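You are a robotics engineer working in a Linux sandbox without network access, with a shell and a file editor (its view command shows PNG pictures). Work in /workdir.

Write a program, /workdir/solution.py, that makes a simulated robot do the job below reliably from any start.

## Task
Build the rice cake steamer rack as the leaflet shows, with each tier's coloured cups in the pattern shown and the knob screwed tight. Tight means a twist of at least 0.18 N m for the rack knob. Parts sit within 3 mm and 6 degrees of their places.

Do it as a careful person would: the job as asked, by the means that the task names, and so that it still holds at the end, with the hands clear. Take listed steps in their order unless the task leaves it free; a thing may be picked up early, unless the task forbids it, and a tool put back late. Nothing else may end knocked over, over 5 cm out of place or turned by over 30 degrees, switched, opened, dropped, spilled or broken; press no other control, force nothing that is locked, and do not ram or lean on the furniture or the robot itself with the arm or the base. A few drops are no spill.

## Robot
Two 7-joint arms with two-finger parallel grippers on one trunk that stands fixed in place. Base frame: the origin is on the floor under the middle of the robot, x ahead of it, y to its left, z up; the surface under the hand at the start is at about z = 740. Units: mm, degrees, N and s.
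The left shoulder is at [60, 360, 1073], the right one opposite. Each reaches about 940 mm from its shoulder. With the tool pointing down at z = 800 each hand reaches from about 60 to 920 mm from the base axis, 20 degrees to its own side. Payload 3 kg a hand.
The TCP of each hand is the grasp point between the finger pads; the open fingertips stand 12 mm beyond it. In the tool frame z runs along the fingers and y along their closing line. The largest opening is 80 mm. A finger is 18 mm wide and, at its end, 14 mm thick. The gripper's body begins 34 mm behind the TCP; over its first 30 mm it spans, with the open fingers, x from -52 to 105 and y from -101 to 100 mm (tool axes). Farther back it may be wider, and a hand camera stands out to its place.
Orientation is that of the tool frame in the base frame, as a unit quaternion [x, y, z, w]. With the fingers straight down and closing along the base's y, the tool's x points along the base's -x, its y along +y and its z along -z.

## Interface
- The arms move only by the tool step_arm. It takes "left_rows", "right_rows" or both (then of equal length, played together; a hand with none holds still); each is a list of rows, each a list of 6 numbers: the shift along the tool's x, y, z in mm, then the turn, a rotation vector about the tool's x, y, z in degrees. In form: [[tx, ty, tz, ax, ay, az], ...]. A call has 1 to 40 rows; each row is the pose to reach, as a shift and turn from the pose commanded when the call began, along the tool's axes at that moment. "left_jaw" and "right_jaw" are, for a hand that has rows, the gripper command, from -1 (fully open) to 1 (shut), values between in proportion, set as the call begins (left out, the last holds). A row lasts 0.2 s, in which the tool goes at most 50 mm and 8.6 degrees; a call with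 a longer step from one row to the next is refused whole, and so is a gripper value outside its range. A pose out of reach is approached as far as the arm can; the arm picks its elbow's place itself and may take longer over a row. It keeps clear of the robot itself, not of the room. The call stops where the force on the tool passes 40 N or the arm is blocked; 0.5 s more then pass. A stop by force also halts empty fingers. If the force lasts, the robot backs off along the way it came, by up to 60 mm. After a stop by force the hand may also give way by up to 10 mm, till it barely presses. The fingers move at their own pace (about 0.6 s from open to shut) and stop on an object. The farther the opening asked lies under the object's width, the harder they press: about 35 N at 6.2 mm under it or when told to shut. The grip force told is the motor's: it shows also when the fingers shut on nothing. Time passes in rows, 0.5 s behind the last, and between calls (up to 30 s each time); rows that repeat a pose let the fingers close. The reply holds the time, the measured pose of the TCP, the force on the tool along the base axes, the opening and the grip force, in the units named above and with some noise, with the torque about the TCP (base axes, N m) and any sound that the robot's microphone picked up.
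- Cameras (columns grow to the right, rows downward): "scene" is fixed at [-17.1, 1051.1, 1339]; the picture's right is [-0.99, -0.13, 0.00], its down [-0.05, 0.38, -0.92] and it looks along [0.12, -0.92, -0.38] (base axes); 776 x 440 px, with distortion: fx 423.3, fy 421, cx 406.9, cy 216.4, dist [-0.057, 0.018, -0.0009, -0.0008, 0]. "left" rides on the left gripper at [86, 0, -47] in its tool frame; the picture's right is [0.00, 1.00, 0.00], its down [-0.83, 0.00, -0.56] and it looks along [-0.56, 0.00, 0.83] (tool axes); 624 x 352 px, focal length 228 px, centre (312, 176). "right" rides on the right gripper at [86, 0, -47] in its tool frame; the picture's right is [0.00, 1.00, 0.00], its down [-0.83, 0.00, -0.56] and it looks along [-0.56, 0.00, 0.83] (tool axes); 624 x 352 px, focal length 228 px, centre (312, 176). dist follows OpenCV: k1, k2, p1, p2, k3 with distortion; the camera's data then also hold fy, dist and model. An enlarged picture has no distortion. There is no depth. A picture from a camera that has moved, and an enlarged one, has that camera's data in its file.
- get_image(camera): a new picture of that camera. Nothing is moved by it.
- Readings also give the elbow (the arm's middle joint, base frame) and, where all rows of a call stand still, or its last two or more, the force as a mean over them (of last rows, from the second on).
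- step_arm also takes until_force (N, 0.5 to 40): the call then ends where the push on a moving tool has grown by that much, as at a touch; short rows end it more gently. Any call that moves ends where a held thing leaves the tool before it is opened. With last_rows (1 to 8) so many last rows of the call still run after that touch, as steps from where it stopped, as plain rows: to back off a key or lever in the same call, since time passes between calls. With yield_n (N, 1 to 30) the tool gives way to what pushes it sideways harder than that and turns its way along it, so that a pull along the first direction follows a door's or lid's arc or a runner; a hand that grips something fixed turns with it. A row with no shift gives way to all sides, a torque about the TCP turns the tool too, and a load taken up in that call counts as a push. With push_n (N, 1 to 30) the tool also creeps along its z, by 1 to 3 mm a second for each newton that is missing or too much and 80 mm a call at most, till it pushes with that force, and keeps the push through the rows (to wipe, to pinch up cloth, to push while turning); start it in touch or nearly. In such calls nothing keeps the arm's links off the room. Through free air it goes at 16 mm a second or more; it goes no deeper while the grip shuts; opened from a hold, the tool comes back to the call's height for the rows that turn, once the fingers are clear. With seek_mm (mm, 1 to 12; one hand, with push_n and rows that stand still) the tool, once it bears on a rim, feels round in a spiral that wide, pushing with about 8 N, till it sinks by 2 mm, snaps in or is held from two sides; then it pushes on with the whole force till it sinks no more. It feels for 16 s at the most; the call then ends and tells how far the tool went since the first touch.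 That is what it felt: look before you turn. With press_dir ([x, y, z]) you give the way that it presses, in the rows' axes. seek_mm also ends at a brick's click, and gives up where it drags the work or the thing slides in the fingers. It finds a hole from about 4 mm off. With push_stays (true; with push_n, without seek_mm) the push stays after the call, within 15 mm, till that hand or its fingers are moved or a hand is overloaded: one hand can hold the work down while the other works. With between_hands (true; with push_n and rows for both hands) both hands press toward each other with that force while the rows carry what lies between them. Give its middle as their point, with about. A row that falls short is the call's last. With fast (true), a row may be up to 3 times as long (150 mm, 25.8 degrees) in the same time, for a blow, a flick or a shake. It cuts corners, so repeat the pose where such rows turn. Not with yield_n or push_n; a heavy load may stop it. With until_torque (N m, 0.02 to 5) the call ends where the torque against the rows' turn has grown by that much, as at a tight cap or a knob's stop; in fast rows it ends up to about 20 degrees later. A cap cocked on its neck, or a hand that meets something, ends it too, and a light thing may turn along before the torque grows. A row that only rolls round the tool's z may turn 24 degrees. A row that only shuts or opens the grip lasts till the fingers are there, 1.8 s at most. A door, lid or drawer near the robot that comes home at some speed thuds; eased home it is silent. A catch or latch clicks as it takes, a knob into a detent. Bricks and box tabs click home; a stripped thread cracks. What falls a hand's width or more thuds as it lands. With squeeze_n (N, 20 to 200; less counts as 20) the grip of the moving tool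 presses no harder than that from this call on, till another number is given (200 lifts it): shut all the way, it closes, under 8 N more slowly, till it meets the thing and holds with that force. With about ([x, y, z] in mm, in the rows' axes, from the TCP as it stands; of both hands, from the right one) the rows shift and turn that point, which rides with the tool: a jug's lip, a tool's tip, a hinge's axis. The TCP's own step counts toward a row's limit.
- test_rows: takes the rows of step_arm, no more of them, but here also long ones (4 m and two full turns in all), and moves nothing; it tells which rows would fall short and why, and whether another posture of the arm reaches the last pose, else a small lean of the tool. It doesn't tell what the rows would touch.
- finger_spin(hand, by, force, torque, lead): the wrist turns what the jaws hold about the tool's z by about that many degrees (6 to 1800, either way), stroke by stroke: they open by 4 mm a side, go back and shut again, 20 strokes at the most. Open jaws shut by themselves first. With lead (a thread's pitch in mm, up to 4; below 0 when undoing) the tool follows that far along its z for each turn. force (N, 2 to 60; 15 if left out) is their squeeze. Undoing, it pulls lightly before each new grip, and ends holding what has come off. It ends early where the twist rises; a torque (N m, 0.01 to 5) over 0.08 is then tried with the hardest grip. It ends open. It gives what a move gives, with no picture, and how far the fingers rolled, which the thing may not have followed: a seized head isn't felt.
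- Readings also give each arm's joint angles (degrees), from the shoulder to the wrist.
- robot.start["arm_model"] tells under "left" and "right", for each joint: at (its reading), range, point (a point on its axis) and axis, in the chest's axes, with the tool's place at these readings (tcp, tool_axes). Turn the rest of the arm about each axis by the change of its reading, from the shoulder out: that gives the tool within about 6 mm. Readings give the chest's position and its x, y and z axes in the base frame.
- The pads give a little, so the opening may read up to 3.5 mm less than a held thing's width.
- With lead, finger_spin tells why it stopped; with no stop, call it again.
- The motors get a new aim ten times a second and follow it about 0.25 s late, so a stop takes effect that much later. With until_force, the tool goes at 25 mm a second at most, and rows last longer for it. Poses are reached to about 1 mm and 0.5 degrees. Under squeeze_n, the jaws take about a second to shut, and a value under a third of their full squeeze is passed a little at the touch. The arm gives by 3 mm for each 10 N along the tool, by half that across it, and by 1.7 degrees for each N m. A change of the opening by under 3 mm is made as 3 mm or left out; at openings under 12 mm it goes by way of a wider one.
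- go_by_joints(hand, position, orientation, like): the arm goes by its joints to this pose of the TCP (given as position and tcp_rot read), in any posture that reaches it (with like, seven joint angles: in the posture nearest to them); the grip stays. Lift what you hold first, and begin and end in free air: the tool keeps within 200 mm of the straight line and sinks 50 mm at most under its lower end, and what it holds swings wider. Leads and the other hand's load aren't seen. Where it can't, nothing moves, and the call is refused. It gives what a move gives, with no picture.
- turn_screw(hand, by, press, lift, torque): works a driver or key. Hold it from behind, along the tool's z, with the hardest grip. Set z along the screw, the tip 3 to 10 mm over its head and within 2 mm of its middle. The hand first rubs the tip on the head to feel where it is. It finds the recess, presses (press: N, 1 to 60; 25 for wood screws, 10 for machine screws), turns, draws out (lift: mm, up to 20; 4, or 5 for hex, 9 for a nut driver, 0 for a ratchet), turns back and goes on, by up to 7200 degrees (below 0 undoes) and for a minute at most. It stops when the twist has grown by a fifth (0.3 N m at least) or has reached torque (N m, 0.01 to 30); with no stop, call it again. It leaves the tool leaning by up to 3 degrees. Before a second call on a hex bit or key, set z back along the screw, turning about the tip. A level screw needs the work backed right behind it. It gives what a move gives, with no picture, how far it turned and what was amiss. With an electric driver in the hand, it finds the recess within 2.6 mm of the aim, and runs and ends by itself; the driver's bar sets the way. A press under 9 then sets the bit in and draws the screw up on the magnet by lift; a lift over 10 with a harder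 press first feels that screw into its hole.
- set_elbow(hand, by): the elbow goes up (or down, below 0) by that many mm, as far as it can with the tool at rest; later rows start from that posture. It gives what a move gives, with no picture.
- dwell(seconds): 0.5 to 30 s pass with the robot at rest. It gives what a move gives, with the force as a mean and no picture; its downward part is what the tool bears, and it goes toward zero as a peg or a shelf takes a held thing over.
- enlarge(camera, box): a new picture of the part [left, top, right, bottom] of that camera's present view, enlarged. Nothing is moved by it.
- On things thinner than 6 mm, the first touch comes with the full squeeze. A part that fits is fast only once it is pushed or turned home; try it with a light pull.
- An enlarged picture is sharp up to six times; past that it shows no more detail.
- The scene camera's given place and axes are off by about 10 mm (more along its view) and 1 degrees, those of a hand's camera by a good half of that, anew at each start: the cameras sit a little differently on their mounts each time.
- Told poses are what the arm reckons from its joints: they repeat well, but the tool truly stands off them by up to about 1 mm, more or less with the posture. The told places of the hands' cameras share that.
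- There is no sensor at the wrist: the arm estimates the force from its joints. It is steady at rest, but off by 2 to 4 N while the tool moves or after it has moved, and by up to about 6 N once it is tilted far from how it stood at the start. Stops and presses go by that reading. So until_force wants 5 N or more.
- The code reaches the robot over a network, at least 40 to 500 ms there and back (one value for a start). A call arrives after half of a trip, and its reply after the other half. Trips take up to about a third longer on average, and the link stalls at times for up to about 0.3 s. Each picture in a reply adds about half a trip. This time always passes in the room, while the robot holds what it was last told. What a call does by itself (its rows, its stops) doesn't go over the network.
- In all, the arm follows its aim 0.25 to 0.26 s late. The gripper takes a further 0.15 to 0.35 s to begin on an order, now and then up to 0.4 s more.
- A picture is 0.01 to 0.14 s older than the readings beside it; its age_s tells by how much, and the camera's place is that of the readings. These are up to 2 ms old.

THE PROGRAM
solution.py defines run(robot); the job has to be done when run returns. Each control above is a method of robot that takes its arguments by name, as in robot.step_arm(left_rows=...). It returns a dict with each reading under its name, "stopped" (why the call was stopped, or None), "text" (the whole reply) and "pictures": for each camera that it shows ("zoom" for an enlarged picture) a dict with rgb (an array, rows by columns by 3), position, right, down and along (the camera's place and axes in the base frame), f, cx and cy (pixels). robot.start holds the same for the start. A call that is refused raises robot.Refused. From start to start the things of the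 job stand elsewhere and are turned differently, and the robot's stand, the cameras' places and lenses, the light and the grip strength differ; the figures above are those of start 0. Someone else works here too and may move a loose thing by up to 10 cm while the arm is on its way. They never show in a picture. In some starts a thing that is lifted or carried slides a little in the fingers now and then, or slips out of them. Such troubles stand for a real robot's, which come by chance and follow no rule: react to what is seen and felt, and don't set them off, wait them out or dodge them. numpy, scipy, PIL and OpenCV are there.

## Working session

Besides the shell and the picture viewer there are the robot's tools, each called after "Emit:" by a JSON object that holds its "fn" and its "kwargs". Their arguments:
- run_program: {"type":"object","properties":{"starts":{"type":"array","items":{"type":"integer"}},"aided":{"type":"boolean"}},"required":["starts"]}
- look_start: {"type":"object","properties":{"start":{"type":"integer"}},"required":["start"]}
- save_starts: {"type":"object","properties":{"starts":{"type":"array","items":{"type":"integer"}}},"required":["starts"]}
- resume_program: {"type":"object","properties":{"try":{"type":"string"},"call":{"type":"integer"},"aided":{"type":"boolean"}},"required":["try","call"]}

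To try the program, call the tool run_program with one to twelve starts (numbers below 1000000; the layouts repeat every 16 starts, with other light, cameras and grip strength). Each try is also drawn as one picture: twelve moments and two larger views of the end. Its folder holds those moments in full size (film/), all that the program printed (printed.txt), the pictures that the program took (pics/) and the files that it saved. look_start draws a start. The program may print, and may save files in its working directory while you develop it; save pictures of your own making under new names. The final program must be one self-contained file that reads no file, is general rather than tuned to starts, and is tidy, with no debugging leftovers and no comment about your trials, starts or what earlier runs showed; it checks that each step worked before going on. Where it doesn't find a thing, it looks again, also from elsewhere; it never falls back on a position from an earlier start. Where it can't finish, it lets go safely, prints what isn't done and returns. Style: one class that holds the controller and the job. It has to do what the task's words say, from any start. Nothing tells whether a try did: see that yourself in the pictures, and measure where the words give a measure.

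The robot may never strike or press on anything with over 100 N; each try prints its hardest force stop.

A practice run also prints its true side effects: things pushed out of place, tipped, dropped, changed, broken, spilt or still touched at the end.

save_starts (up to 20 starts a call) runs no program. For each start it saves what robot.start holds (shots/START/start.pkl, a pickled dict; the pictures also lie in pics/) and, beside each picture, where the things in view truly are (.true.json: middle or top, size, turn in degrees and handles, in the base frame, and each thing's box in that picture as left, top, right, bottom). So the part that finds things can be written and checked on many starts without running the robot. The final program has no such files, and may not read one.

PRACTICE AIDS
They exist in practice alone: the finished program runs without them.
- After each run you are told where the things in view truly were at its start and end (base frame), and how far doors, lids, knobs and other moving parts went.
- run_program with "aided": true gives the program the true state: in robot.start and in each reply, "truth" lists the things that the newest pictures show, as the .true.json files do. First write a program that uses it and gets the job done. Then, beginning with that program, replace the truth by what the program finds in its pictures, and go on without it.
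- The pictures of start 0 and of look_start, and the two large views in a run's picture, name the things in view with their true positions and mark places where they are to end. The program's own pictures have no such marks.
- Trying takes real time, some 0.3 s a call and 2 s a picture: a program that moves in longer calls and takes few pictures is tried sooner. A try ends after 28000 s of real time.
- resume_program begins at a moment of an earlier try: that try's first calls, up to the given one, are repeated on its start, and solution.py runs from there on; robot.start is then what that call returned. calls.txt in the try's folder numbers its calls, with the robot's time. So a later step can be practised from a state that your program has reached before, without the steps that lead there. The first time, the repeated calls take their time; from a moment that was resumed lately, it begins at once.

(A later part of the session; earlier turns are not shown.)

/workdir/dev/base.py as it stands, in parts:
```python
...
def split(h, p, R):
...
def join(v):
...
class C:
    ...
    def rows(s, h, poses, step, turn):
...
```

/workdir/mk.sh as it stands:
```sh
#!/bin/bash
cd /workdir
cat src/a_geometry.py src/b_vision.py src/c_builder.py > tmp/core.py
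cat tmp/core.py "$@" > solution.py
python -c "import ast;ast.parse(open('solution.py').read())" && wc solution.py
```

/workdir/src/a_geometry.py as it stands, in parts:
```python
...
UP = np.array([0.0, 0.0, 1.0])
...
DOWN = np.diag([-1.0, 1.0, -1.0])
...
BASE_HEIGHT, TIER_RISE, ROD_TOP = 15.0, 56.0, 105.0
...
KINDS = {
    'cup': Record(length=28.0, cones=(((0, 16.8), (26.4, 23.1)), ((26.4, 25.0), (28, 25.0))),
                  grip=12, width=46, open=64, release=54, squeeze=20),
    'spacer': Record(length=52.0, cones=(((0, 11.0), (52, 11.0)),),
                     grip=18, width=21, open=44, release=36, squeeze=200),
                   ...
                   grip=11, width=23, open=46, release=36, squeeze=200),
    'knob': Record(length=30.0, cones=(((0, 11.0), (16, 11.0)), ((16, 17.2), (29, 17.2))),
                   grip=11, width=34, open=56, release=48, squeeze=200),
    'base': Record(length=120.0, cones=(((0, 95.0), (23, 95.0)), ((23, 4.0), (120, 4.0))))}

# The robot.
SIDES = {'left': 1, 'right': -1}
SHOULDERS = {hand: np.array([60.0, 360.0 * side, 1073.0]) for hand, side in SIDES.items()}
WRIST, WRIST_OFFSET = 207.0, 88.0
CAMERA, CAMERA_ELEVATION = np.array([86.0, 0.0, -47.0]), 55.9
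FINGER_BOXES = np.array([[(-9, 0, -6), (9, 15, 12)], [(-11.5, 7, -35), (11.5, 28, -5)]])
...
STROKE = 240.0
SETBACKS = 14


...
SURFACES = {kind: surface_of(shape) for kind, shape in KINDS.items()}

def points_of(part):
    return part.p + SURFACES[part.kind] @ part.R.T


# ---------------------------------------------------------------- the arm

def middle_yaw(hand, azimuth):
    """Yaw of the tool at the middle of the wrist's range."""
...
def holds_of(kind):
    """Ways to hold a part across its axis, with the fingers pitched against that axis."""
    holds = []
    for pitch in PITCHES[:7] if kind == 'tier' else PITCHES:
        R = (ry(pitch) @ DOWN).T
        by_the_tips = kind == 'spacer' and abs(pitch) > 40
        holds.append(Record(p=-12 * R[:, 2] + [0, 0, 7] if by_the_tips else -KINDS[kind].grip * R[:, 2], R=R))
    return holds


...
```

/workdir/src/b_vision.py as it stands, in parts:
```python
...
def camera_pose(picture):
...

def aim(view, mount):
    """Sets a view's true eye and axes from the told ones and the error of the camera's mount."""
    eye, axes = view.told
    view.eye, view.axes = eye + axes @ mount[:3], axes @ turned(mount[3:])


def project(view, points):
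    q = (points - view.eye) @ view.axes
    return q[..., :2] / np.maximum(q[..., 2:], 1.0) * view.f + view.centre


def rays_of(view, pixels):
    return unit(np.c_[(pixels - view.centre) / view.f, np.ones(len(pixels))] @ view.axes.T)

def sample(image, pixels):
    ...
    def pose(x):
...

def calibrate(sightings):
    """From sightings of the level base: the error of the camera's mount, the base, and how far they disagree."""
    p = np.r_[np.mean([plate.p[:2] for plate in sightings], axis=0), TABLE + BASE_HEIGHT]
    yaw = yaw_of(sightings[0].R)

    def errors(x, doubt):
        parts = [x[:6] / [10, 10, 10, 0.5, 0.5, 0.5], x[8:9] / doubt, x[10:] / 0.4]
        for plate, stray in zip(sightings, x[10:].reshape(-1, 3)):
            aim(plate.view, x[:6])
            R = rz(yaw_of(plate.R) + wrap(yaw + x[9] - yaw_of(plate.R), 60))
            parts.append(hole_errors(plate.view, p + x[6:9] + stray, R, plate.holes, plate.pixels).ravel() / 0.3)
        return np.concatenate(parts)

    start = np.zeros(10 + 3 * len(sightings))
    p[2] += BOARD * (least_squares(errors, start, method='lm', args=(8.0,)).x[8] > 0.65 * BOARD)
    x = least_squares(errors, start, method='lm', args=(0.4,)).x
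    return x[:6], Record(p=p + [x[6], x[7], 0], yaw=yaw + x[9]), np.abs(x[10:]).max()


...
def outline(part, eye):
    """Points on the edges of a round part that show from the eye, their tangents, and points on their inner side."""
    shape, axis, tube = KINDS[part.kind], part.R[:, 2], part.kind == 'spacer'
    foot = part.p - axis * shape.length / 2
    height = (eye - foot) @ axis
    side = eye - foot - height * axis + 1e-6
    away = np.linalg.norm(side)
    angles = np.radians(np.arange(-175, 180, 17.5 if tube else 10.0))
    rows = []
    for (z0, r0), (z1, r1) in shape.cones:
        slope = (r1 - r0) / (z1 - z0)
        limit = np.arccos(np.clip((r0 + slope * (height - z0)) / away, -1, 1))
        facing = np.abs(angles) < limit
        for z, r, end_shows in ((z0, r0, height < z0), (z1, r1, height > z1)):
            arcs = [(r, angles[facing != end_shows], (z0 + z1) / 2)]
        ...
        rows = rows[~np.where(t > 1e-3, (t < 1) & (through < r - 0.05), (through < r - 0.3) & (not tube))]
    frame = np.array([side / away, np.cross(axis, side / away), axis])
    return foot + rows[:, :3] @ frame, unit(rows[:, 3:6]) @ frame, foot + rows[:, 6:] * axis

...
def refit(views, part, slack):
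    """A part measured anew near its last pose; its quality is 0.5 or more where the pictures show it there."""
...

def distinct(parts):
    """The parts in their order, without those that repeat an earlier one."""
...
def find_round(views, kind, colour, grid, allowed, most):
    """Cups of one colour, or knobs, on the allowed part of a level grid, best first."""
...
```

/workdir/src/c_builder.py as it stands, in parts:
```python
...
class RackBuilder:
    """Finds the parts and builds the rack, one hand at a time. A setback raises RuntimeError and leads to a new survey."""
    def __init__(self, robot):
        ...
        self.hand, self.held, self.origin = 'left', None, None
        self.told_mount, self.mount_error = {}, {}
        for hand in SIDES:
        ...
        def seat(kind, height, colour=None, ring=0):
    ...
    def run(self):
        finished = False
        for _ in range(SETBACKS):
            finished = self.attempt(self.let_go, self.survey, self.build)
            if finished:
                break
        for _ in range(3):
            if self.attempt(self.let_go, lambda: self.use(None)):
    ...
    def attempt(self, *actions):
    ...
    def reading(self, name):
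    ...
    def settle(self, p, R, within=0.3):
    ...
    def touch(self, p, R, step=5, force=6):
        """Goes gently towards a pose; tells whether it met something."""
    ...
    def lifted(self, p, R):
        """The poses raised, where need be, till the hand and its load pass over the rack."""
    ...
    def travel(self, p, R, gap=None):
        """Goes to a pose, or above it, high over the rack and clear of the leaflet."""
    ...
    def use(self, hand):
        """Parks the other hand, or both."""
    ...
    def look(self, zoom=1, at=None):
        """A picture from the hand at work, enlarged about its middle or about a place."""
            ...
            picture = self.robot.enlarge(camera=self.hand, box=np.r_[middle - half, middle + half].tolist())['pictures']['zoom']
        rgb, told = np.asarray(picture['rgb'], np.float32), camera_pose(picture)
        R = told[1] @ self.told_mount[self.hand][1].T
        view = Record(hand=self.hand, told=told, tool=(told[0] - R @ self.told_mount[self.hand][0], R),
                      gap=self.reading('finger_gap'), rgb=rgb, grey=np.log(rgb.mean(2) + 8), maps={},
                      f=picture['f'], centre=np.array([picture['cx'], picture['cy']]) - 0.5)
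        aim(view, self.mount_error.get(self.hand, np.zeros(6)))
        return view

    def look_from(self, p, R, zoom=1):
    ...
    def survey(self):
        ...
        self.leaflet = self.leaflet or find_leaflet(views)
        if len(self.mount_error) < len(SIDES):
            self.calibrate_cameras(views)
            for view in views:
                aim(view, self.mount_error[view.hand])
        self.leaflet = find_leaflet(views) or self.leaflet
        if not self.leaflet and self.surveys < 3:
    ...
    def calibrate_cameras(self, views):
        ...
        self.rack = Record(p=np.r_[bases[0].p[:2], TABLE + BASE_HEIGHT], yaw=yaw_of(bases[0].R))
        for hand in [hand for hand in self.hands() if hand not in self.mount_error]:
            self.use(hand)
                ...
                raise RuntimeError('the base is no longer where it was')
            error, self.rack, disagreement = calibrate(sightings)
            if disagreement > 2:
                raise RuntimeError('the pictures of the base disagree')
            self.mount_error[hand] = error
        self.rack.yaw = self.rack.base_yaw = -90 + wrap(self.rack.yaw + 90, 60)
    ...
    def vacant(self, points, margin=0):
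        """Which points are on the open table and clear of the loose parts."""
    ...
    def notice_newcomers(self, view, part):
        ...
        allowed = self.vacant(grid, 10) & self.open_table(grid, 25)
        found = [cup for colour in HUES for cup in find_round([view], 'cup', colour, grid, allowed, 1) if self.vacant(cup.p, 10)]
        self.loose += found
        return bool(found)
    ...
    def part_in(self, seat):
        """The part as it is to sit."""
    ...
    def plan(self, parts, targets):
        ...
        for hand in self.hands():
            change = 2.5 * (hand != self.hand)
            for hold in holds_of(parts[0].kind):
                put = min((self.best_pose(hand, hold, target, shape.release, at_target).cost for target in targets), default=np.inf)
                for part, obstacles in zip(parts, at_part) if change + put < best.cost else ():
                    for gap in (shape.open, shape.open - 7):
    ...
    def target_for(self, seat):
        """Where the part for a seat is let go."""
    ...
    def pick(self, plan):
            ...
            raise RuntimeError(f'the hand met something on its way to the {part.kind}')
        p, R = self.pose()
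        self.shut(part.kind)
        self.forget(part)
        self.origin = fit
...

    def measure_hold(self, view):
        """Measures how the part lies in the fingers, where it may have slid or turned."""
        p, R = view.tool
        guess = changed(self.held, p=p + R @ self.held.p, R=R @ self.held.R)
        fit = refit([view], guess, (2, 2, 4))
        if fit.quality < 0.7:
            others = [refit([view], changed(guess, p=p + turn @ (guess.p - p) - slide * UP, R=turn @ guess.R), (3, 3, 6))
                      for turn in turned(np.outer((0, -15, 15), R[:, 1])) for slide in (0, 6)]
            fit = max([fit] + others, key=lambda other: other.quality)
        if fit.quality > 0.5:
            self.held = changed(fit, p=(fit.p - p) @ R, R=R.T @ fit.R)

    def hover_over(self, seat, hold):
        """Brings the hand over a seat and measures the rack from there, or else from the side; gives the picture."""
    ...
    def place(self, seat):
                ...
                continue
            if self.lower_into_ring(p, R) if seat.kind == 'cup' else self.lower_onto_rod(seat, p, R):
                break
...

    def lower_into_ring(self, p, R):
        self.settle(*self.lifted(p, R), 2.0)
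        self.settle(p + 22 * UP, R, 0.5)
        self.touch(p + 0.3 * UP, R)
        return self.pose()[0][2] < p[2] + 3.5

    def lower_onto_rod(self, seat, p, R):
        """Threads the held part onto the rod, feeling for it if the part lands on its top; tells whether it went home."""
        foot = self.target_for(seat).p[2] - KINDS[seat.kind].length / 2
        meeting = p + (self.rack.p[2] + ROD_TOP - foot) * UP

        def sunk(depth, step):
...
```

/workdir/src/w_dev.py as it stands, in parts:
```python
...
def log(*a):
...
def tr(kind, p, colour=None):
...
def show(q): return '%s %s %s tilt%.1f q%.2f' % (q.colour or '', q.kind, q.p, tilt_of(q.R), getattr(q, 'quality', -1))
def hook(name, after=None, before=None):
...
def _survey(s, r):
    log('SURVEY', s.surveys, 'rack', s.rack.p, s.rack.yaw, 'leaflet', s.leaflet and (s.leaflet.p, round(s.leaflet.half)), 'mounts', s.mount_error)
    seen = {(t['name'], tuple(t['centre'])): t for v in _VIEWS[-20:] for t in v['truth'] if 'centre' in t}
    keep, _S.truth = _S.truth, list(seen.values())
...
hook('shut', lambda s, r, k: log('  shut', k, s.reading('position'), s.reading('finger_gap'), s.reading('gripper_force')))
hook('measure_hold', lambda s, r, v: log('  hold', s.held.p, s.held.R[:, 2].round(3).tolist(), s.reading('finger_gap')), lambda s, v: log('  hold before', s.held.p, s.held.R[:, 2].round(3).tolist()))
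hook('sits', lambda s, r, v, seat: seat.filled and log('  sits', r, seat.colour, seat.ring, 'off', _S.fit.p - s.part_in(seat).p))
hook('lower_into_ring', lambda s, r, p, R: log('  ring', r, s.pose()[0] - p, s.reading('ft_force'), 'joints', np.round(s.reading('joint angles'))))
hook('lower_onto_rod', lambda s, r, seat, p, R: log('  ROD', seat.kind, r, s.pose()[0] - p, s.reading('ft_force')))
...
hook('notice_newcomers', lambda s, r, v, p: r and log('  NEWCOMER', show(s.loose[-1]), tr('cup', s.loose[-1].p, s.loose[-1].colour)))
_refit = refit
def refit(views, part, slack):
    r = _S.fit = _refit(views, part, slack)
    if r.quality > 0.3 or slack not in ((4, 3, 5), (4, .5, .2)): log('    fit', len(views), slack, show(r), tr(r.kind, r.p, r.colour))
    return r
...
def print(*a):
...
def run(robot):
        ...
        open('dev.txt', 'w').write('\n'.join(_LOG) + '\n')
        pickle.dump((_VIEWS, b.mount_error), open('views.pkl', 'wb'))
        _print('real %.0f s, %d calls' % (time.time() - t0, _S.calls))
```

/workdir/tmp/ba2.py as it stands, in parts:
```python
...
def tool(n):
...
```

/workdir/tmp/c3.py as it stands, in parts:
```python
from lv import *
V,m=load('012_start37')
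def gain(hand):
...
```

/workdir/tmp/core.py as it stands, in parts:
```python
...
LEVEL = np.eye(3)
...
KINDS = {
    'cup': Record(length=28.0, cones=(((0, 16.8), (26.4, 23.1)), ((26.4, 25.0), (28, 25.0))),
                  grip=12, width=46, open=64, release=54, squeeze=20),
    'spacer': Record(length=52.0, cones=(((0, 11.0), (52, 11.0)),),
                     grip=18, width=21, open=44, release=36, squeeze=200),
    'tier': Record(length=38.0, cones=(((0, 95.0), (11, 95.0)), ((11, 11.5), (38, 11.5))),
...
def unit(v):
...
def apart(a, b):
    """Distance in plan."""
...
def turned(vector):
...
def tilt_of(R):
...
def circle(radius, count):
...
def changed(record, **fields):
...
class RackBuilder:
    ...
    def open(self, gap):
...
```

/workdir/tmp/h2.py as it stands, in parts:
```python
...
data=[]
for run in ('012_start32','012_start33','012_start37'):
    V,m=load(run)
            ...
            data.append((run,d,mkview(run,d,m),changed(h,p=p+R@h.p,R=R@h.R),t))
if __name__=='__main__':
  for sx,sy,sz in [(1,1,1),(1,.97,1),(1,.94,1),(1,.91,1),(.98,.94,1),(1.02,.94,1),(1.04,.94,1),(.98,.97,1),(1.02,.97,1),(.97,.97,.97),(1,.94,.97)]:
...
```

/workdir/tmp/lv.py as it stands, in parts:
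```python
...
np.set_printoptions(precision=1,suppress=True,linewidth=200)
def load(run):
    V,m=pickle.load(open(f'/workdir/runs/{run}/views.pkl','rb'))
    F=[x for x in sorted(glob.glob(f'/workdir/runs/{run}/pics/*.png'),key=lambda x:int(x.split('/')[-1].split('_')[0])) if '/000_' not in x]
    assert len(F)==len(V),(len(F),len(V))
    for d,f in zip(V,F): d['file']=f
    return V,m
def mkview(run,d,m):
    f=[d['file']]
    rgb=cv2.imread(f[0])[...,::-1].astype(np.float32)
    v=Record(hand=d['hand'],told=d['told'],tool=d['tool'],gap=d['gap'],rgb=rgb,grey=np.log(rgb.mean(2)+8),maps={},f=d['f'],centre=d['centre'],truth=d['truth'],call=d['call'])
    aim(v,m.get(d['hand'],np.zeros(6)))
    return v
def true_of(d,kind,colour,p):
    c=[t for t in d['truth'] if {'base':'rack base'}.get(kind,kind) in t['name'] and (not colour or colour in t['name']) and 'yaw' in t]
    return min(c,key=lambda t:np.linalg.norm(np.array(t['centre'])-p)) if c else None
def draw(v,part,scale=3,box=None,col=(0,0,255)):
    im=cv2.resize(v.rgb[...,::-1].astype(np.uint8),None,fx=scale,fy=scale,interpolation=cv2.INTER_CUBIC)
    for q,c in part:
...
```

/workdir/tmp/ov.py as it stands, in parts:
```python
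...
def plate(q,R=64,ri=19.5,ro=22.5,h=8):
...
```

```bash
cd /workdir && python - <<'E'
import re
def sub(f,a,b,n=1):
    s=open(f).read(); assert a in s,(f,a); open(f,'w').write(s.replace(a,b,n))
B='src/b_vision.py'
sub(B,'''def aim(view, mount):
    """Sets a view's true eye and axes from the told ones and the error of the camera's mount."""
    eye, axes = view.told
    view.eye, view.axes = eye + axes @ mount[:3], axes @ turned(mount[3:])
''','''def aim(view, mount):
    """Sets a view's true eye and axes from the told ones and the error of the camera's mount."""
    eye, axes = view.told
    view.eye, view.axes = eye + axes @ mount[:3], axes @ turned(mount[3:])


def correct(view, camera):
    """Frees a view of its camera's mounting error and colour cast."""
    aim(view, camera.mount)
    view.rgb, view.maps = view.raw / camera.cast, {}
    view.grey = np.log(view.rgb.mean(2) + 8)
    return view
''')
sub(B,'''def calibrate(sightings):
    """From sightings of the level base: the error of the camera's mount, the base, and how far they disagree."""''','''def colour_cast(plates):
    """The colour in which the grey steel of the plates shows, with a mean of about one."""
    spots = np.vstack([circle(radius, 30) for radius in (20, 40, 60, 80)])
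    colours = np.log(np.vstack([sample(plate.view.raw, project(plate.view, plate.p + spots)) for plate in plates]) + 1)
    return np.exp(np.median(colours - colours.mean(1, keepdims=True), axis=0))


def calibrate(sightings):
    """From sightings of the level base: the camera's errors, the base, and how far the sightings disagree."""''')
sub(B,"    return x[:6], Record(p=p","    camera = Record(mount=x[:6], cast=colour_cast(sightings))\n    return camera, Record(p=p")
sub(B,'''    foot = part.p - axis * shape.length / 2
    height = (eye - foot) @ axis
    side = eye - foot - height * axis + 1e-6
''','''    squash, foot = getattr(part, 'squash', LEVEL), -axis * shape.length / 2
    side = np.linalg.solve(squash, eye - part.p) - foot
    height = side @ axis
    side += 1e-6 - height * axis
''')
sub(B,'''    frame = np.array([side / away, np.cross(axis, side / away), axis])
    return foot + rows[:, :3] @ frame, unit(rows[:, 3:6]) @ frame, foot + rows[:, 6:] * axis''','''    frame, foot = np.array([side / away, np.cross(axis, side / away), axis]) @ squash, part.p + foot @ squash
    return foot + rows[:, :3] @ frame, unit(rows[:, 3:6]) @ frame, foot + rows[:, 6:] * frame[2]''')
E
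./mk.sh src/w_dev.py >/dev/null; cd tmp; python - <<'E'
s=open('lv.py').read()
a=s.index('def load(');b=s.index('def true_of')
s=s[:a]+'''def load(run):
    V,m=pickle.load(open(f'/workdir/runs/{run}/views.pkl','rb'))
    F=[x for x in sorted(glob.glob(f'/workdir/runs/{run}/pics/*.png'),key=lambda x:int(x.split('/')[-1].split('_')[0])) if '/000_' not in x]
    assert len(F)==len(V),(len(F),len(V))
    for d,f in zip(V,F): d['file']=f
    for h in m:
        if not isinstance(m[h],Record):
            m[h]=Record(mount=m[h],cast=np.ones(3,np.float32))
            m[h].cast=colour_cast([Record(view=mkview(d,m),p=np.r_[true_of(d,'base',None,np.zeros(3))['centre'][:2],755]) for d in V[8:16] if d['hand']==h])
    return V,m
def mkview(d,m):
    v=Record(hand=d['hand'],told=d['told'],tool=d['tool'],gap=d['gap'],raw=cv2.imread(d['file'])[...,::-1].astype(np.float32),f=d['f'],centre=d['centre'],truth=d['truth'],call=d['call'])
    return correct(v,m[d['hand']])
'''+s[b:]
s=s.replace("v.rgb[...,::-1].astype(np.uint8)","np.clip(v.rgb[...,::-1],0,255).astype(np.uint8)")
open('lv.py','w').write(s)
E
cat > s1.py <<'E'
from lv import *
import core
data={'cup':[],'knob':[],'spacer':[]}
for run in ('012_start32','012_start33','012_start37'):
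    V,m=load(run)
    for a,d in zip(V[15:],V[16:]):
        if d['f']>1.5*a['f'] and d['f']>1.9*V[0]['f']*.98 and d['hand']==a['hand']:
            T=[t for t in d['truth'] if 'yaw' in t and any(k in t['name'] for k in data) and 'base' not in t['name']]
            if not T: continue
            t=min(T,key=lambda t:apart(np.array(t['centre']),d['tool'][0]))
            kind=[k for k in data if k in t['name']][0]
            if t['tilt']>1 or apart(np.array(t['centre']),d['tool'][0])>8: continue
            data[kind].append(([mkview(a,m),mkview(d,m)],Record(kind=kind,colour=t['name'].split()[0] if kind=='cup' else None,p=np.array(t['centre']),R=LEVEL)))
def ev(kind,**k):
    Q,E,Q2=[],[],[]
    for vs,g in data[kind]:
        f=refit(vs,changed(g,**k),(4,2.5,6)); Q.append(f.quality); E.append(np.r_[(f.p-g.p)@vs[0].tool[1],tilt_of(f.R)])
        Q2.append(refit(vs,changed(g,**k),(4,.5,.2)).quality)
    return 'n%d free %.3f snap %.3f'%(len(Q),np.mean(Q),np.mean(Q2)),np.mean(E,0).round(2).tolist(),np.std(E,0).round(2).tolist()
if __name__=='__main__':
  for kind in data:
    for r,z in ((1,1),(.99,1),(.98,1),(.97,1),(.99,.98),(.98,.98)):
        print(kind,r,z,*ev(kind,squash=np.diag([r,r,z])))
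E
python s1.py
```

```text
cup 1 1 n31 free 0.866 snap 0.848 [-0.3, 0.43, 0.77, 0.9] [0.61, 0.51, 0.53, 0.8]
cup 0.99 1 n31 free 0.864 snap 0.850 [0.25, 0.44, 0.04, 1.09] [0.63, 0.52, 0.55, 0.71]
cup 0.98 1 n31 free 0.856 snap 0.813 [0.77, 0.46, -0.65, 1.31] [0.69, 0.51, 0.58, 0.65]
cup 0.97 1 n31 free 0.822 snap 0.676 [1.2, 0.49, -1.22, 1.64] [1.05, 0.49, 0.84, 0.88]
cup 0.99 0.98 n31 free 0.867 snap 0.856 [0.38, 0.45, -0.33, 0.93] [0.68, 0.52, 0.56, 0.72]
cup 0.98 0.98 n31 free 0.856 snap 0.798 [0.92, 0.46, -1.05, 1.13] [0.76, 0.52, 0.6, 0.74]
knob 1 1 n3 free 0.787 snap 0.725 [-0.71, 0.01, 1.58, 1.42] [0.53, 0.26, 0.38, 0.21]
knob 0.99 1 n3 free 0.784 snap 0.749 [-0.53, -0.01, 1.2, 1.02] [0.49, 0.25, 0.36, 0.39]
knob 0.98 1 n3 free 0.788 snap 0.772 [-0.41, -0.04, 0.89, 1.1] [0.42, 0.27, 0.32, 0.74]
knob 0.97 1 n3 free 0.792 snap 0.774 [-0.26, -0.06, 0.57, 1.59] [0.36, 0.28, 0.3, 0.77]
knob 0.99 0.98 n3 free 0.791 snap 0.771 [-0.37, -0.02, 0.88, 1.23] [0.49, 0.28, 0.44, 0.48]
knob 0.98 0.98 n3 free 0.800 snap 0.772 [-0.24, -0.05, 0.57, 1.67] [0.47, 0.29, 0.43, 0.74]
spacer 1 1 n3 free 0.754 snap 0.757 [0.04, 0.37, 1.38, 0.37] [0.62, 0.82, 0.43, 0.05]
spacer 0.99 1 n3 free 0.762 snap 0.768 [0.48, 0.37, 0.82, 0.36] [0.58, 0.84, 0.39, 0.06]
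spacer 0.98 1 n3 free 0.767 snap 0.773 [1.01, 0.36, 0.18, 0.58] [0.5, 0.88, 0.25, 0.07]
spacer 0.97 1 n3 free 0.752 snap 0.766 [1.54, 0.36, -0.41, 0.88] [0.44, 0.89, 0.2, 0.26]
spacer 0.99 0.98 n3 free 0.767 snap 0.763 [0.62, 0.37, 0.42, 0.25] [0.59, 0.85, 0.41, 0.14]
spacer 0.98 0.98 n3 free 0.764 snap 0.767 [1.09, 0.36, -0.22, 0.37] [0.5, 0.88, 0.24, 0.22]
```

```bash
cd /workdir && python - <<'E'
def sub(f,a,b,n=1):
    s=open(f).read(); assert a in s,(f,a); open(f,'w').write(s.replace(a,b,n))
A='src/a_geometry.py'
sub(A,"(((0, 16.8), (26.4, 23.1)), ((26.4, 25.0), (28, 25.0)))","(((0, 16.6), (26.4, 22.9)), ((26.4, 24.75), (28, 24.75)))")
sub(A,"(((0, 11.0), (52, 11.0)),)","(((0, 10.85), (52, 10.85)),)")
E
./mk.sh src/w_dev.py >/dev/null; cd tmp; cat > s2.py <<'E'
from s1 import *
ims=[]; H=[]
for run in ('012_start32','012_start33','012_start37'):
    V,m=load(run)
    for d in V:
        if d['held'] and d['held']['kind']=='knob' and d['call']!=700:
            h=Record(**d['held']); p,R=d['tool']; v=mkview(d,m); t=true_of(d,'knob',None,p)
            g=changed(h,p=p+R@h.p,R=R@h.R); H.append((v,g,t))
            x,y=project(v,g.p).astype(int); y=min(y,352-55)
            ims.append(draw(v,[(changed(g,p=np.array(t['centre'])),(0,0,255))],5,(x-55,y-55,x+55,y+55)))
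for vs,g in data['knob']:
    v=vs[1]; x,y=project(v,g.p).astype(int); ims.append(draw(v,[(g,(0,0,255))],5,(x-55,y-55,x+55,y+55)))
im=np.vstack([np.hstack(ims[:3]),np.hstack(ims[3:])])
cv2.imwrite('m.png',(255*(im/255.)**.6).astype(np.uint8))
E
python s2.py
```

```text
(no output)
```

View /workdir/tmp/m.png

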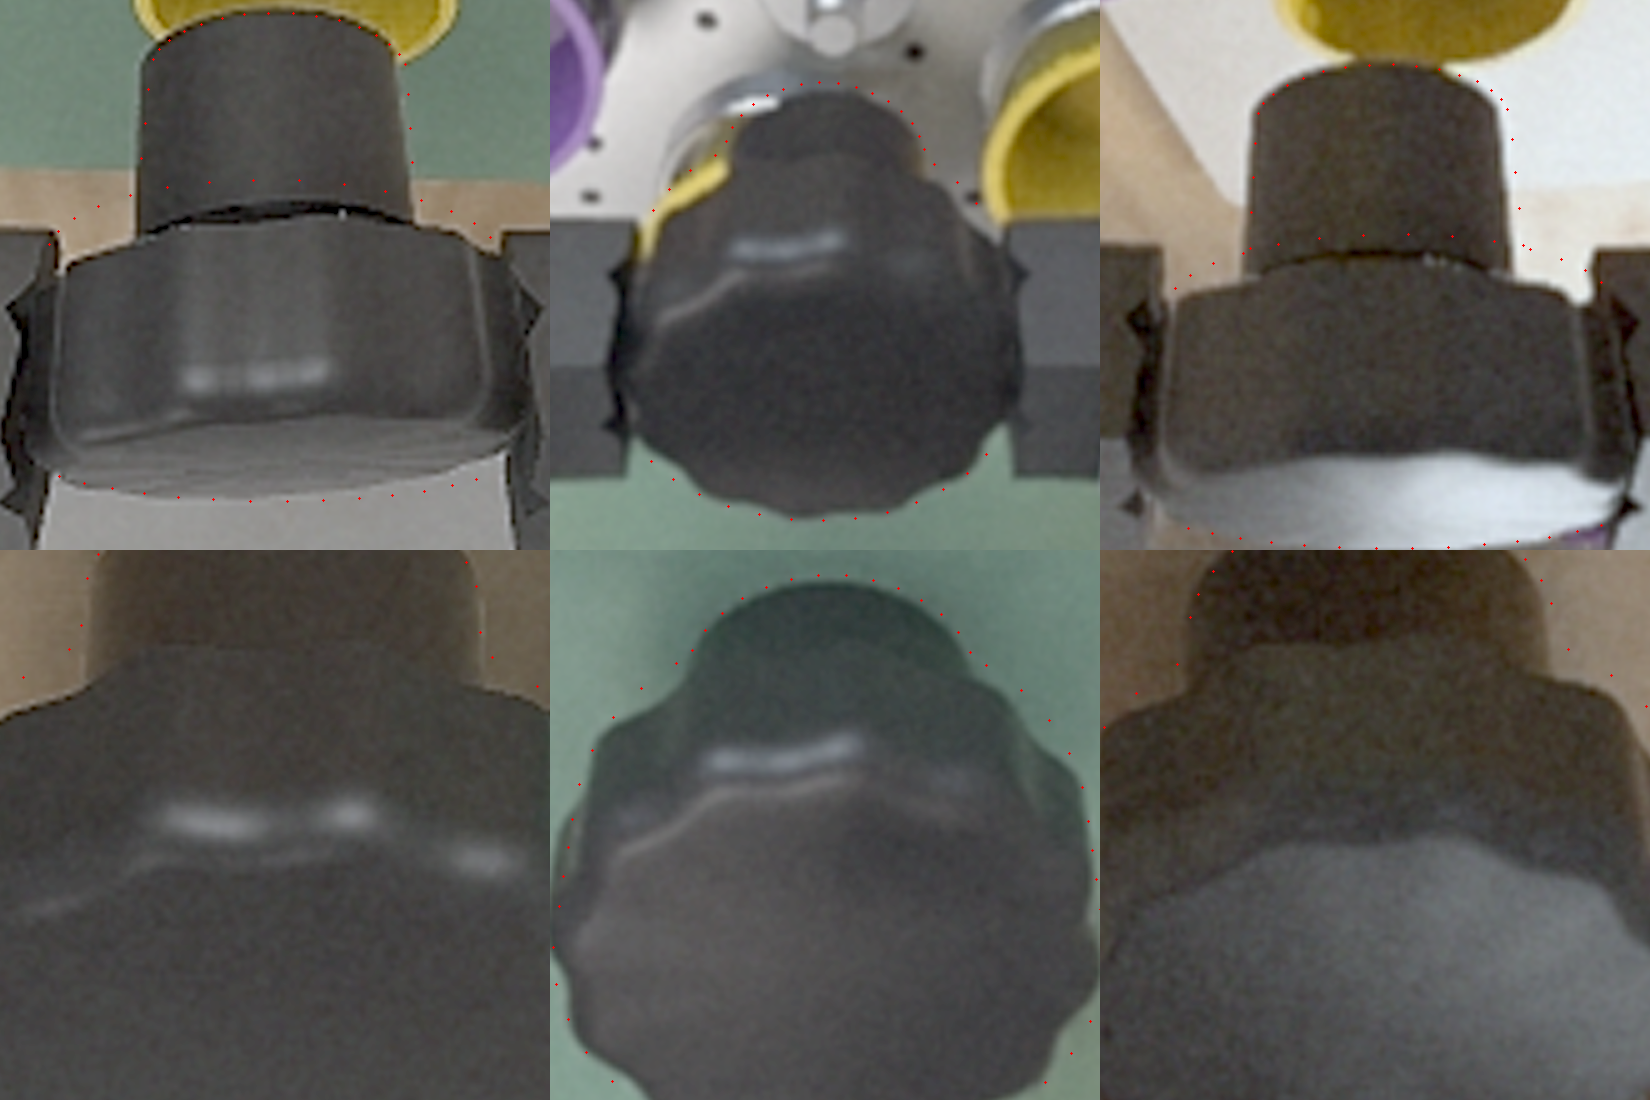

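```bash
cd /workdir/tmp && cat > s3.py <<'E'
from s2 import *
import itertools
out=[]
for hub,z0,rh,z1 in itertools.product((10.7,11.0),(17,18,18.6),(16.6,17.0,17.4),(29,29.8)):
    KINDS['knob'].cones=(((0,hub),(z0,hub)),((z0,rh),(z1,rh)))
    Q,E=[],[]
    for vs,g in data['knob']:
        f=refit(vs,g,(4,2.5,6)); Q.append(f.quality); E.append(np.r_[(f.p-g.p)@vs[0].tool[1],tilt_of(f.R)])
    for v,g,t in H:
        f=refit([v],g,(2,2,4)); Q.append(f.quality); E.append(np.r_[(f.p-t['centre'])@v.tool[1],tilt_of(f.R)-t['tilt']])
    out.append((np.mean(Q),hub,z0,rh,z1,np.array(E)))
out.sort(key=lambda o:-o[0])
for o in out[:8]: print('%.3f'%o[0],o[1:5],o[5][:3].mean(0),o[5][3:].tolist() and o[5][3:].round(1).tolist())
E
python s3.py
```

```text
0.791 (10.7, 18.6, 17.0, 29) [ 0.1 -0.1  0.6  1.2] [[0.9, 0.0, -0.1, -0.3], [-1.9, 0.1, 1.1, 0.5], [-0.2, -0.7, 0.6, -0.0]]
0.791 (11.0, 18.6, 17.0, 29) [-0.2 -0.   0.9  2. ] [[0.2, 0.0, 0.3, -0.4], [-2.4, 0.1, 1.5, 0.6], [-1.1, -0.6, 1.1, 0.4]]
0.790 (10.7, 18.6, 17.4, 29) [-0.3 -0.1  1.5  0.9] [[1.0, 0.0, -0.2, -0.1], [-2.4, 0.1, 1.5, 1.7], [-0.5, -0.7, 0.7, -0.4]]
0.789 (11.0, 18.6, 17.4, 29) [-0.5 -0.1  1.7  1.7] [[0.2, 0.0, 0.2, -0.4], [-2.8, 0.2, 1.8, 0.9], [-1.0, -0.7, 1.0, 0.2]]
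0.787 (10.7, 18, 17.0, 29) [-0.1 -0.1  0.8  0.7] [[1.0, 0.0, -0.3, 0.1], [-2.0, 0.1, 1.1, 1.4], [-0.3, -0.8, 0.6, -0.4]]
0.782 (11.0, 18, 17.0, 29) [-0.3 -0.1  1.   1.4] [[0.2, -0.0, 0.2, -0.3], [-2.6, 0.1, 1.5, 0.6], [-1.3, -0.7, 1.5, 0.2]]
0.777 (10.7, 18.6, 17.0, 29.8) [-0.1 -0.   1.3  1.5] [[0.3, -0.0, 0.6, -0.0], [-2.6, 0.1, 2.1, 0.7], [-0.4, -0.7, 0.9, -0.2]]
0.774 (10.7, 17, 17.0, 29) [-0.2 -0.   0.8  0.8] [[0.8, -0.4, -0.1, -1.0], [-2.1, 0.1, 1.1, 1.7], [0.0, -0.7, 0.1, 2.1]]
```

```bash
cd /workdir && python - <<'E'
def sub(f,a,b,n=1):
    s=open(f).read(); assert a in s,(f,a); open(f,'w').write(s.replace(a,b,n))
A='src/a_geometry.py';B='src/b_vision.py'
sub(A,"(((0, 11.0), (16, 11.0)), ((16, 17.2), (29, 17.2)))","(((0, 10.7), (18.4, 10.7)), ((18.4, 16.9), (29, 16.9)))")
sub(A,"# The robot.\n","CUP_SQUASH = np.diag([0.995, 0.955, 0.975])  # how a gripped cup shrinks along the tool's axes\n\n# The robot.\n")
sub(A,"120, 4.0))))}\n\nCUP_SQ","120, 4.0))))}\nCUP_SQ")
sub(B,'''def distinct(parts):''','''def refit_held(view, held):
    """A hold measured anew: the part may have slid down or turned between the pads."""
    p, R = view.tool
    squash = R @ CUP_SQUASH @ R.T if held.kind == 'cup' else LEVEL

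    def fitted(turn, slide):
        guess = changed(held, p=p + R @ turn @ held.p - slide * UP, R=R @ turn @ held.R, squash=squash)
        return refit([view], guess, (1.5, 1.5, 6))

    fit = fitted(LEVEL, 0)
    if fit.quality < 0.8:
        others = [fitted(turned(turn), slide) for slide in (0, 4) for turn in (0 * UP, *circle(12, 4))]
        fit = max([fit] + others, key=lambda other: other.quality - 0.08 * (other is not fit))
    return changed(held, p=(fit.p - p) @ R, R=R.T @ fit.R, quality=fit.quality)


def distinct(parts):''')
E
./mk.sh src/w_dev.py >/dev/null; cd tmp; cat > h4.py <<'E'
from lv import *
rng=np.random.default_rng(0)
data=[]
for run in ('012_start32','012_start33','012_start37'):
    V,m=load(run)
    for d in V:
        if d['held'] and d['held']['kind']!='tier' and (run[-2:],d['call']) not in (('32',73),('32',143),('32',470),('32',700),('33',175),('33',177),('33',179)):
            h=Record(**d['held']); data.append((run[-2:],d,mkview(d,m),h,true_of(d,h.kind,h.colour,d['tool'][0])))
foot=lambda h:h.p-h.R[:,2]*KINDS[h.kind].length/2
E=[];EE=[]
for run,d,v,h,t in data:
    p,R=d['tool']; f=refit_held(v,h); e=f.p-(t['centre']-p)@R; E.append(e)
    errs=[]
    for k in range(4):
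        T=turned(rng.uniform(-1,1,3)*[10,14,0]); g=changed(h,p=T@h.p+rng.uniform(0,1)*np.array([rng.uniform(-3,3),0,-5]),R=T@h.R)
        f2=refit_held(v,g); errs.append(np.linalg.norm(((foot(f2)-foot(f))@R.T)[:2]))
    EE+=errs
    print(run,d['call'],h.colour or h.kind,'q%.2f'%f.quality,'d',f.p-h.p,'err',e,'tilt %.1f/%d'%(tilt_of(R@f.R),t['tilt']),np.round(errs,1))
print(np.mean(E,0),np.std(E,0),np.percentile(EE,[50,75,90,97]))
E
python h4.py
```

```text
32 51 green q0.81 d [-0.5 -0.2  1.4] err [-0.8  0.3  1.1] tilt 0.7/1 [0.5 0.4 1.1 0.4]
32 70 pink q0.72 d [ 0.1 -0.2  0.3] err [0.5 0.4 0.1] tilt 0.9/0 [0.2 0.5 0.8 0.9]
32 99 pink q0.73 d [ 0.1 -0.  -0.5] err [ 1.7  0.5 -0.3] tilt 0.5/0 [0.1 0.5 0.5 0.1]
32 116 green q0.84 d [-0.3 -0.1 -0.2] err [ 0.4 -0.2  0.3] tilt 1.3/1 [0.3 0.6 0.5 1.4]
32 140 green q0.73 d [ 0.1 -0.  -0.4] err [0.6 0.1 0.5] tilt 0.8/1 [0.7 0.7 1.4 0.8]
32 165 pink q0.73 d [-0.5  1.1 -1.3] err [-0.3 -1.   0.3] tilt 6.2/6 [0.1 0.2 0.1 0.6]
32 240 spacer q0.66 d [-0.5  0.1  0. ] err [0.5 1.  0.8] tilt 1.2/0 [4.6 0.1 1.4 0.1]
32 508 pink q0.75 d [-0.4 -0.1  0.2] err [ 0.2 -0.1 -0. ] tilt 1.2/1 [0.3 0.3 0.2 0.7]
32 564 yellow q0.91 d [-0.6 -0.3  0.7] err [0.2 0.  0.8] tilt 0.4/0 [0.5 0.5 0.8 0.2]
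32 581 yellow q0.74 d [-0.4 -0.3  0.6] err [ 0.1 -0.1  0.9] tilt 0.8/0 [1.  0.7 0.4 1.4]
32 618 purple q0.80 d [-0.2 -0.3  0.2] err [-0.1  0.4  0.1] tilt 0.8/0 [0.4 1.1 0.1 0.7]
32 636 purple q0.75 d [-0.6  0.2 -0. ] err [ 0.2  0.1 -0.3] tilt 1.0/1 [0.8 0.5 0.1 0.3]
32 656 yellow q0.87 d [-0.5 -0.  -0.2] err [-0.1  0.3  0.1] tilt 0.7/1 [0.1 0.3 0.3 0.2]
32 675 yellow q0.86 d [-0.8 -0.1 -0.1] err [ 0.1 -0.3  0.6] tilt 0.8/1 [0.2 0.2 0.2 1.1]
32 697 knob q0.68 d [ 1.7 -0.3  1.4] err [ 0.9  0.  -0.2] tilt 3.9/4 [2.1 0.3 0.6 0.8]
33 46 green q0.90 d [ 0.9 -0.7  0.7] err [-1.1 -0.6  0.4] tilt 1.1/0 [1.7 1.7 0.6 1.3]
33 65 pink q0.83 d [ 0.5 -0.9  0.4] err [-0.3 -0.4  0.7] tilt 1.0/1 [0.1 0.4 0.8 0.2]
33 89 pink q0.67 d [ 0.6 -1.  -0.5] err [-0.2  0.4  0.1] tilt 1.3/1 [2.1 0.4 0.9 1.1]
33 108 green q0.70 d [ 0.4 -0.6  0.6] err [-0.9 -0.9  0.6] tilt 0.3/0 [0.2 1.  1.2 0.6]
33 125 green q0.68 d [ 1.4 -0.7 -1.8] err [-0.5  0.   0.8] tilt 0.6/1 [2.8 0.2 1.1 0.2]
33 147 pink q0.76 d [ 0.2  0.5 -0.3] err [0.1 0.3 0.8] tilt 0.8/1 [1.6 0.7 0.4 2. ]
33 173 spacer q0.86 d [ 0.7 -0.6  0.1] err [-0.9 -0.2  2.2] tilt 0.8/178 [2.8 0.5 0.9 0.1]
33 239 yellow q0.91 d [ 0.8 -0.6  0.1] err [-0.2 -0.3 -0.4] tilt 1.1/0 [0.1 0.1 1.6 1.6]
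33 261 yellow q0.92 d [ 0.8 -0.5  0.1] err [-1.2  0.1  0.4] tilt 1.0/0 [0.2 0.2 1.2 1.4]
33 283 purple q0.81 d [ 0.3 -0.7  0.8] err [-1.  -0.5  0.3] tilt 1.0/1 [0.9 1.1 0.9 1.4]
33 309 purple q0.86 d [-1.1 -0.5  1.4] err [-1.5 -0.4  1.2] tilt 3.1/1 [0.3 0.5 0.8 0.2]
33 330 yellow q0.79 d [ 0.2 -0.5 -0.4] err [-1.6 -0.5  0.5] tilt 0.5/1 [0.3 1.9 1.4 0.3]
33 355 yellow q0.81 d [-0.7 -0.5  0. ] err [-0.6  0.4  0.1] tilt 1.6/1 [0.6 0.7 0.2 0.4]
33 381 knob q0.95 d [ 0.2 -0.7  0.7] err [-1.7  0.2  1. ] tilt 0.6/0 [1.1 0.4 0.2 2.1]
37 48 green q0.88 d [ 0.   0.2 -0.7] err [-0.8  0.9  0.6] tilt 0.5/1 [1.3 0.3 0.6 1.2]
37 69 pink q0.64 d [ 0.2  0.6 -0.9] err [ 1.4  0.9 -0.1] tilt 0.8/1 [1.6 1.7 0.3 0.8]
37 94 pink q0.60 d [-1.   1.5 -1.9] err [ 0.6  0.8 -0.8] tilt 4.8/5 [1.9 3.4 2.1 0.9]
37 115 green q0.70 d [0.6 0.2 0.1] err [-0.5  0.3  0.5] tilt 1.9/1 [0.4 1.1 0.3 1.5]
37 131 green q0.75 d [-0.   0.3  0.1] err [-0.   1.  -0.6] tilt 1.0/0 [0.9 0.1 0.2 1.7]
37 169 pink q0.65 d [ 0.7  0.8 -0. ] err [-0.6  0.7 -0.1] tilt 4.5/4 [0.6 2.4 0.8 2.2]
37 170 pink q0.65 d [ 0.7 -0.5 -0.5] err [-1.2  0.1 -0.1] tilt 4.5/4 [0.2 2.7 1.2 1.6]
37 207 pink q0.64 d [ 0.2 -0.1 -2. ] err [-1.1  0.5 -0.3] tilt 1.7/0 [0.6 1.3 1.1 2.1]
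37 271 spacer q0.86 d [-0.5 -0.2 -0. ] err [ 0.5 -1.6  0.4] tilt 0.1/0 [0.1 0.5 0.2 0.3]
37 317 yellow q0.74 d [-1.1 -0.1 -0. ] err [ 0.5 -0.4  0.8] tilt 0.8/0 [1.7 2.5 0.3 0.4]
37 347 yellow q0.61 d [-0.4 -0.3 -0.7] err [-0.1 -0.3  0.8] tilt 1.4/1 [1.4 3.6 1.4 0.4]
37 369 purple q0.86 d [0.2 1.6 0.2] err [-0.5  0.6  0.7] tilt 8.6/9 [0.7 0.8 0.5 0.5]
37 384 purple q0.78 d [-0.2  1.6  0.2] err [-0.4  0.9  0.7] tilt 5.2/5 [0.1 0.3 0.2 0.2]
37 406 yellow q0.76 d [ 0.4  0.2 -1. ] err [ 0.7  1.  -1. ] tilt 2.4/0 [0.1 1.2 1.1 0.6]
37 423 yellow q0.56 d [0.  0.3 0.3] err [ 0.5  0.7 -0.2] tilt 2.0/1 [0.5 2.2 1.9 0.5]
37 449 knob q0.60 d [-0.6 -0.2 -1.1] err [-0.2 -0.7  0.7] tilt 0.6/1 [2.5 0.9 0.7 0.6]
[-0.2  0.1  0.3] [0.8 0.6 0.6] [0.6 1.2 1.9 2.6]
```

```bash
cd /workdir && python - <<'E'
def sub(f,a,b,n=1):
    s=open(f).read(); assert a in s,(f,a); open(f,'w').write(s.replace(a,b,n))
A='src/a_geometry.py';B='src/b_vision.py';C='src/c_builder.py';W='src/w_dev.py'
sub(A,"grip=12, width=46, open=64","grip=14, width=45.5, open=64")
sub(A,'''    """Ways to hold a part across its axis, with the fingers pitched against that axis."""''','''    """Ways to hold a part across its axis: with the fingers pitched against that axis, or a little off its middle."""''')
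sub(A,'''        holds.append(Record(p=-12 * R[:, 2] + [0, 0, 7] if by_the_tips else -KINDS[kind].grip * R[:, 2], R=R))
    return holds''','''        holds.append(Record(p=-12 * R[:, 2] + [0, 0, 7] if by_the_tips else -KINDS[kind].grip * R[:, 2], R=R, cost=0))
    return holds + [changed(holds[0], p=holds[0].p + [x, 0, 0], cost=1) for x in (-3.5, 3.5) if kind == 'cup']''')
sub(A,"CAMERA, CAMERA_ELEVATION =","UNCALIBRATED = Record(mount=np.zeros(6), cast=np.ones(3, np.float32))\nCAMERA, CAMERA_ELEVATION =")
sub(A,"SETBACKS = 14\n","SETBACKS, SETBACKS_IN_A_ROW = 30, 8\n")
sub(C,"self.told_mount, self.mount_error = {}, {}","self.told_mount, self.cameras = {}, {}")
sub(C,'''        finished = False
        for _ in range(SETBACKS):
            finished = self.attempt(self.let_go, self.survey, self.build)
            if finished:
                break
''','''        finished, progress = False, []
        while not finished and len(progress) < SETBACKS and progress.count(max(progress, default=0)) < SETBACKS_IN_A_ROW:
            finished = self.attempt(self.let_go, self.survey, self.build)
            progress.append(sum(seat.filled for seat in self.seats))
''')
sub(C,'''        rgb, told = np.asarray(picture['rgb'], np.float32), camera_pose(picture)
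''','''        told = camera_pose(picture)
''')
sub(C,'''                      gap=self.reading('finger_gap'), rgb=rgb, grey=np.log(rgb.mean(2) + 8), maps={},
                      f=picture['f'], centre=np.array([picture['cx'], picture['cy']]) - 0.5)
        aim(view, self.mount_error.get(self.hand, np.zeros(6)))
        return view
''','''                      gap=self.reading('finger_gap'), raw=np.asarray(picture['rgb'], np.float32),
                      f=picture['f'], centre=np.array([picture['cx'], picture['cy']]) - 0.5)
        return correct(view, self.cameras.get(self.hand, UNCALIBRATED))
''')
sub(C,'''        if len(self.mount_error) < len(SIDES):
            self.calibrate_cameras(views)
            for view in views:
                aim(view, self.mount_error[view.hand])
''','''        if len(self.cameras) < len(SIDES):
            self.calibrate_cameras(views)
            views = [correct(view, self.cameras[view.hand]) for view in views]
''')
sub(C,"if hand not in self.mount_error]","if hand not in self.cameras]")
sub(C,"error, self.rack, disagreement","camera, self.rack, disagreement")
sub(C,"self.mount_error[hand] = error","self.cameras[hand] = camera")
sub(C,'''find_round([view], 'cup', colour, grid, allowed, 1) if self.vacant(cup.p, 10)]''','''find_round([view], 'cup', colour, grid, allowed, 1)
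                 if cup.quality > 0.65 and self.vacant(cup.p, 10)]''')
sub(C,'''            change = 2.5 * (hand != self.hand)
            for hold in holds_of(parts[0].kind):
''','''            for hold in holds_of(parts[0].kind):
                change = 2.5 * (hand != self.hand) + hold.cost
''')
s=open(C).read()
a=s.index("    def measure_hold(");b=s.index("    def hover_over(")
s=s[:a]+'''    def measure_hold(self, view):
        fit = refit_held(view, self.held)
        if fit.quality > 0.45:
            self.held = fit

    def carried(self):
        """The held part in the base frame."""
        p, R = self.pose()
        return changed(self.held, p=p + R @ self.held.p, R=R @ self.held.R)

'''+s[b:]
open(C,'w').write(s)
sub(C,'''        p, R = self.pose()
        self.loose.append(changed(self.held, p=p + R @ self.held.p, R=R @ self.held.R))
''','''        self.loose.append(self.carried())
''')
sub(C,"if self.lower_into_ring(p, R) if seat.kind == 'cup' else self.lower_onto_rod(seat, p, R):","if (self.lower_into_ring if seat.kind == 'cup' else self.lower_onto_rod)(seat, p, R):")
sub(C,'''    def lower_into_ring(self, p, R):
        self.settle(*self.lifted(p, R), 2.0)
        self.settle(p + 22 * UP, R, 0.5)
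        self.touch(p + 0.3 * UP, R)
        return self.pose()[0][2] < p[2] + 3.5
''','''    def lower_into_ring(self, seat, p, R):
        """Lowers the held cup; tells whether its foot is down in the ring. On the ring's edge it would turn in the pads."""
        self.settle(*self.lifted(p, R), 2.0)
        self.settle(p + 22 * UP, R, 0.5)
        self.touch(p + 0.3 * UP, R)
        self.measure_hold(self.look())
        cup, ideal = self.carried(), self.part_in(seat)
        return bool(apart(foot_of(cup), ideal.p) < 3.5 and cup.p[2] < ideal.p[2] + 3 and tilt_of(cup.R) < 8)
''')
sub(C,'''        foot = self.target_for(seat).p[2] - KINDS[seat.kind].length / 2
        meeting = p + (self.rack.p[2] + ROD_TOP - foot) * UP
''','''        meeting = p + (self.rack.p[2] + ROD_TOP - foot_of(self.target_for(seat))[2]) * UP
''')
sub(A,'''def points_of(part):
    return part.p + SURFACES[part.kind] @ part.R.T
''','''def points_of(part):
    return part.p + SURFACES[part.kind] @ part.R.T


def foot_of(part):
    return part.p - part.R[:, 2] * KINDS[part.kind].length / 2
''')
sub(W,"s.mount_error)\n    seen","{h: (c.mount, c.cast.round(2).tolist()) for h, c in s.cameras.items()})\n    seen")
sub(W,"b.mount_error","{h: c for h, c in b.cameras.items()}")
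sub(W,"hook('lower_into_ring', lambda s, r, p, R: log('  ring', r, s.pose()[0] - p,","hook('lower_into_ring', lambda s, r, seat, p, R: log('  ring', r, s.pose()[0] - p, 'foot', foot_of(s.carried()) - foot_of(s.part_in(seat)), 'tilt', tilt_of(s.carried().R),")
sub(W,"log('  hold', s.held.p, s.held.R[:, 2].round(3).tolist(), s.reading('finger_gap'))","log('  hold', s.held.p, s.held.R[:, 2].round(3).tolist(), s.reading('finger_gap'), show(s.carried()), tr(s.held.kind, s.carried().p, s.held.colour))")
sub(W,"if r.quality > 0.3 or slack not in ((4, 3, 5), (4, .5, .2)):","if slack != (1.5, 1.5, 6) and (r.quality > 0.3 or slack not in ((4, 3, 5), (4, .5, .2))):")
sub(W,"_refit = refit","hook('travel', lambda s, r, *a, **k: abs(s.reading('joint angles')[2]) > 35 and log('  JOINTS', s.hand, s.pose()[0], np.round(s.reading('joint angles')), s.reading('elbow')))\n_refit = refit")
E
./mk.sh src/w_dev.py; python - <<'E'
import pickle,numpy as np
from scipy.spatial.transform import Rotation
V,m=pickle.load(open('/workdir/runs/012_start32/views.pkl','rb'))
P=[(v['call'],v['hand'],np.round(v['tool'][0]).tolist(),Rotation.from_matrix(v['tool'][1]).as_quat().round(3).tolist()) for v in V if 173<v['call']<600]
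R=[];last=None
for c,h,p,q in P:
    if h=='right': R.append((c,p,q))
    elif last=='right': R.append((c,[400,-560,1060],[0,1,0,0]))
    last=h
print(len(R))
open('/workdir/dev/drift.py','w').write('''
POSES=%r
def run(robot):
    np.set_printoptions(precision=0,suppress=True)
    b=RackBuilder(robot); b.use('right'); out=[]
    for c,p,q in POSES:
        try: b.travel(np.array(p,float),Rotation.from_quat(q).as_matrix())
        except RuntimeError as e: out.append(str(e))
        j=np.array(b.reading('joint angles')); out.append('%%d %%s %%s lean %%.0f %%s'%%(c,b.pose()[0],j,tilt_of(b.pose()[1]@DOWN),np.array(b.reading('elbow'))))
        if abs(j[2])>90: break
    for k in range(2):
        try:
            b.readings=robot.set_elbow(hand='right',by=200); print(b.readings['text'][-200:],b.reading('joint angles'),b.reading('elbow'))
        except Exception as e: print(e)
    b.use(None)
    print(b.reading('joint angles'))
    try:
        b.readings=robot.go_by_joints(hand='right',position=b.reading('position'),orientation=b.reading('tcp_rot'),like=robot.start['right_joint angles']); print(b.readings['time_s'],b.readings['stopped'],b.reading('joint angles'),b.reading('position'))
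    except Exception as e: print(e)
    open('dev.txt','w').write('\\n'.join(out))
'''%R)
E
./mk.sh dev/drift.py
```

```text
 1413  8890 71175 solution.py
96
 1354  9068 72620 solution.py
```

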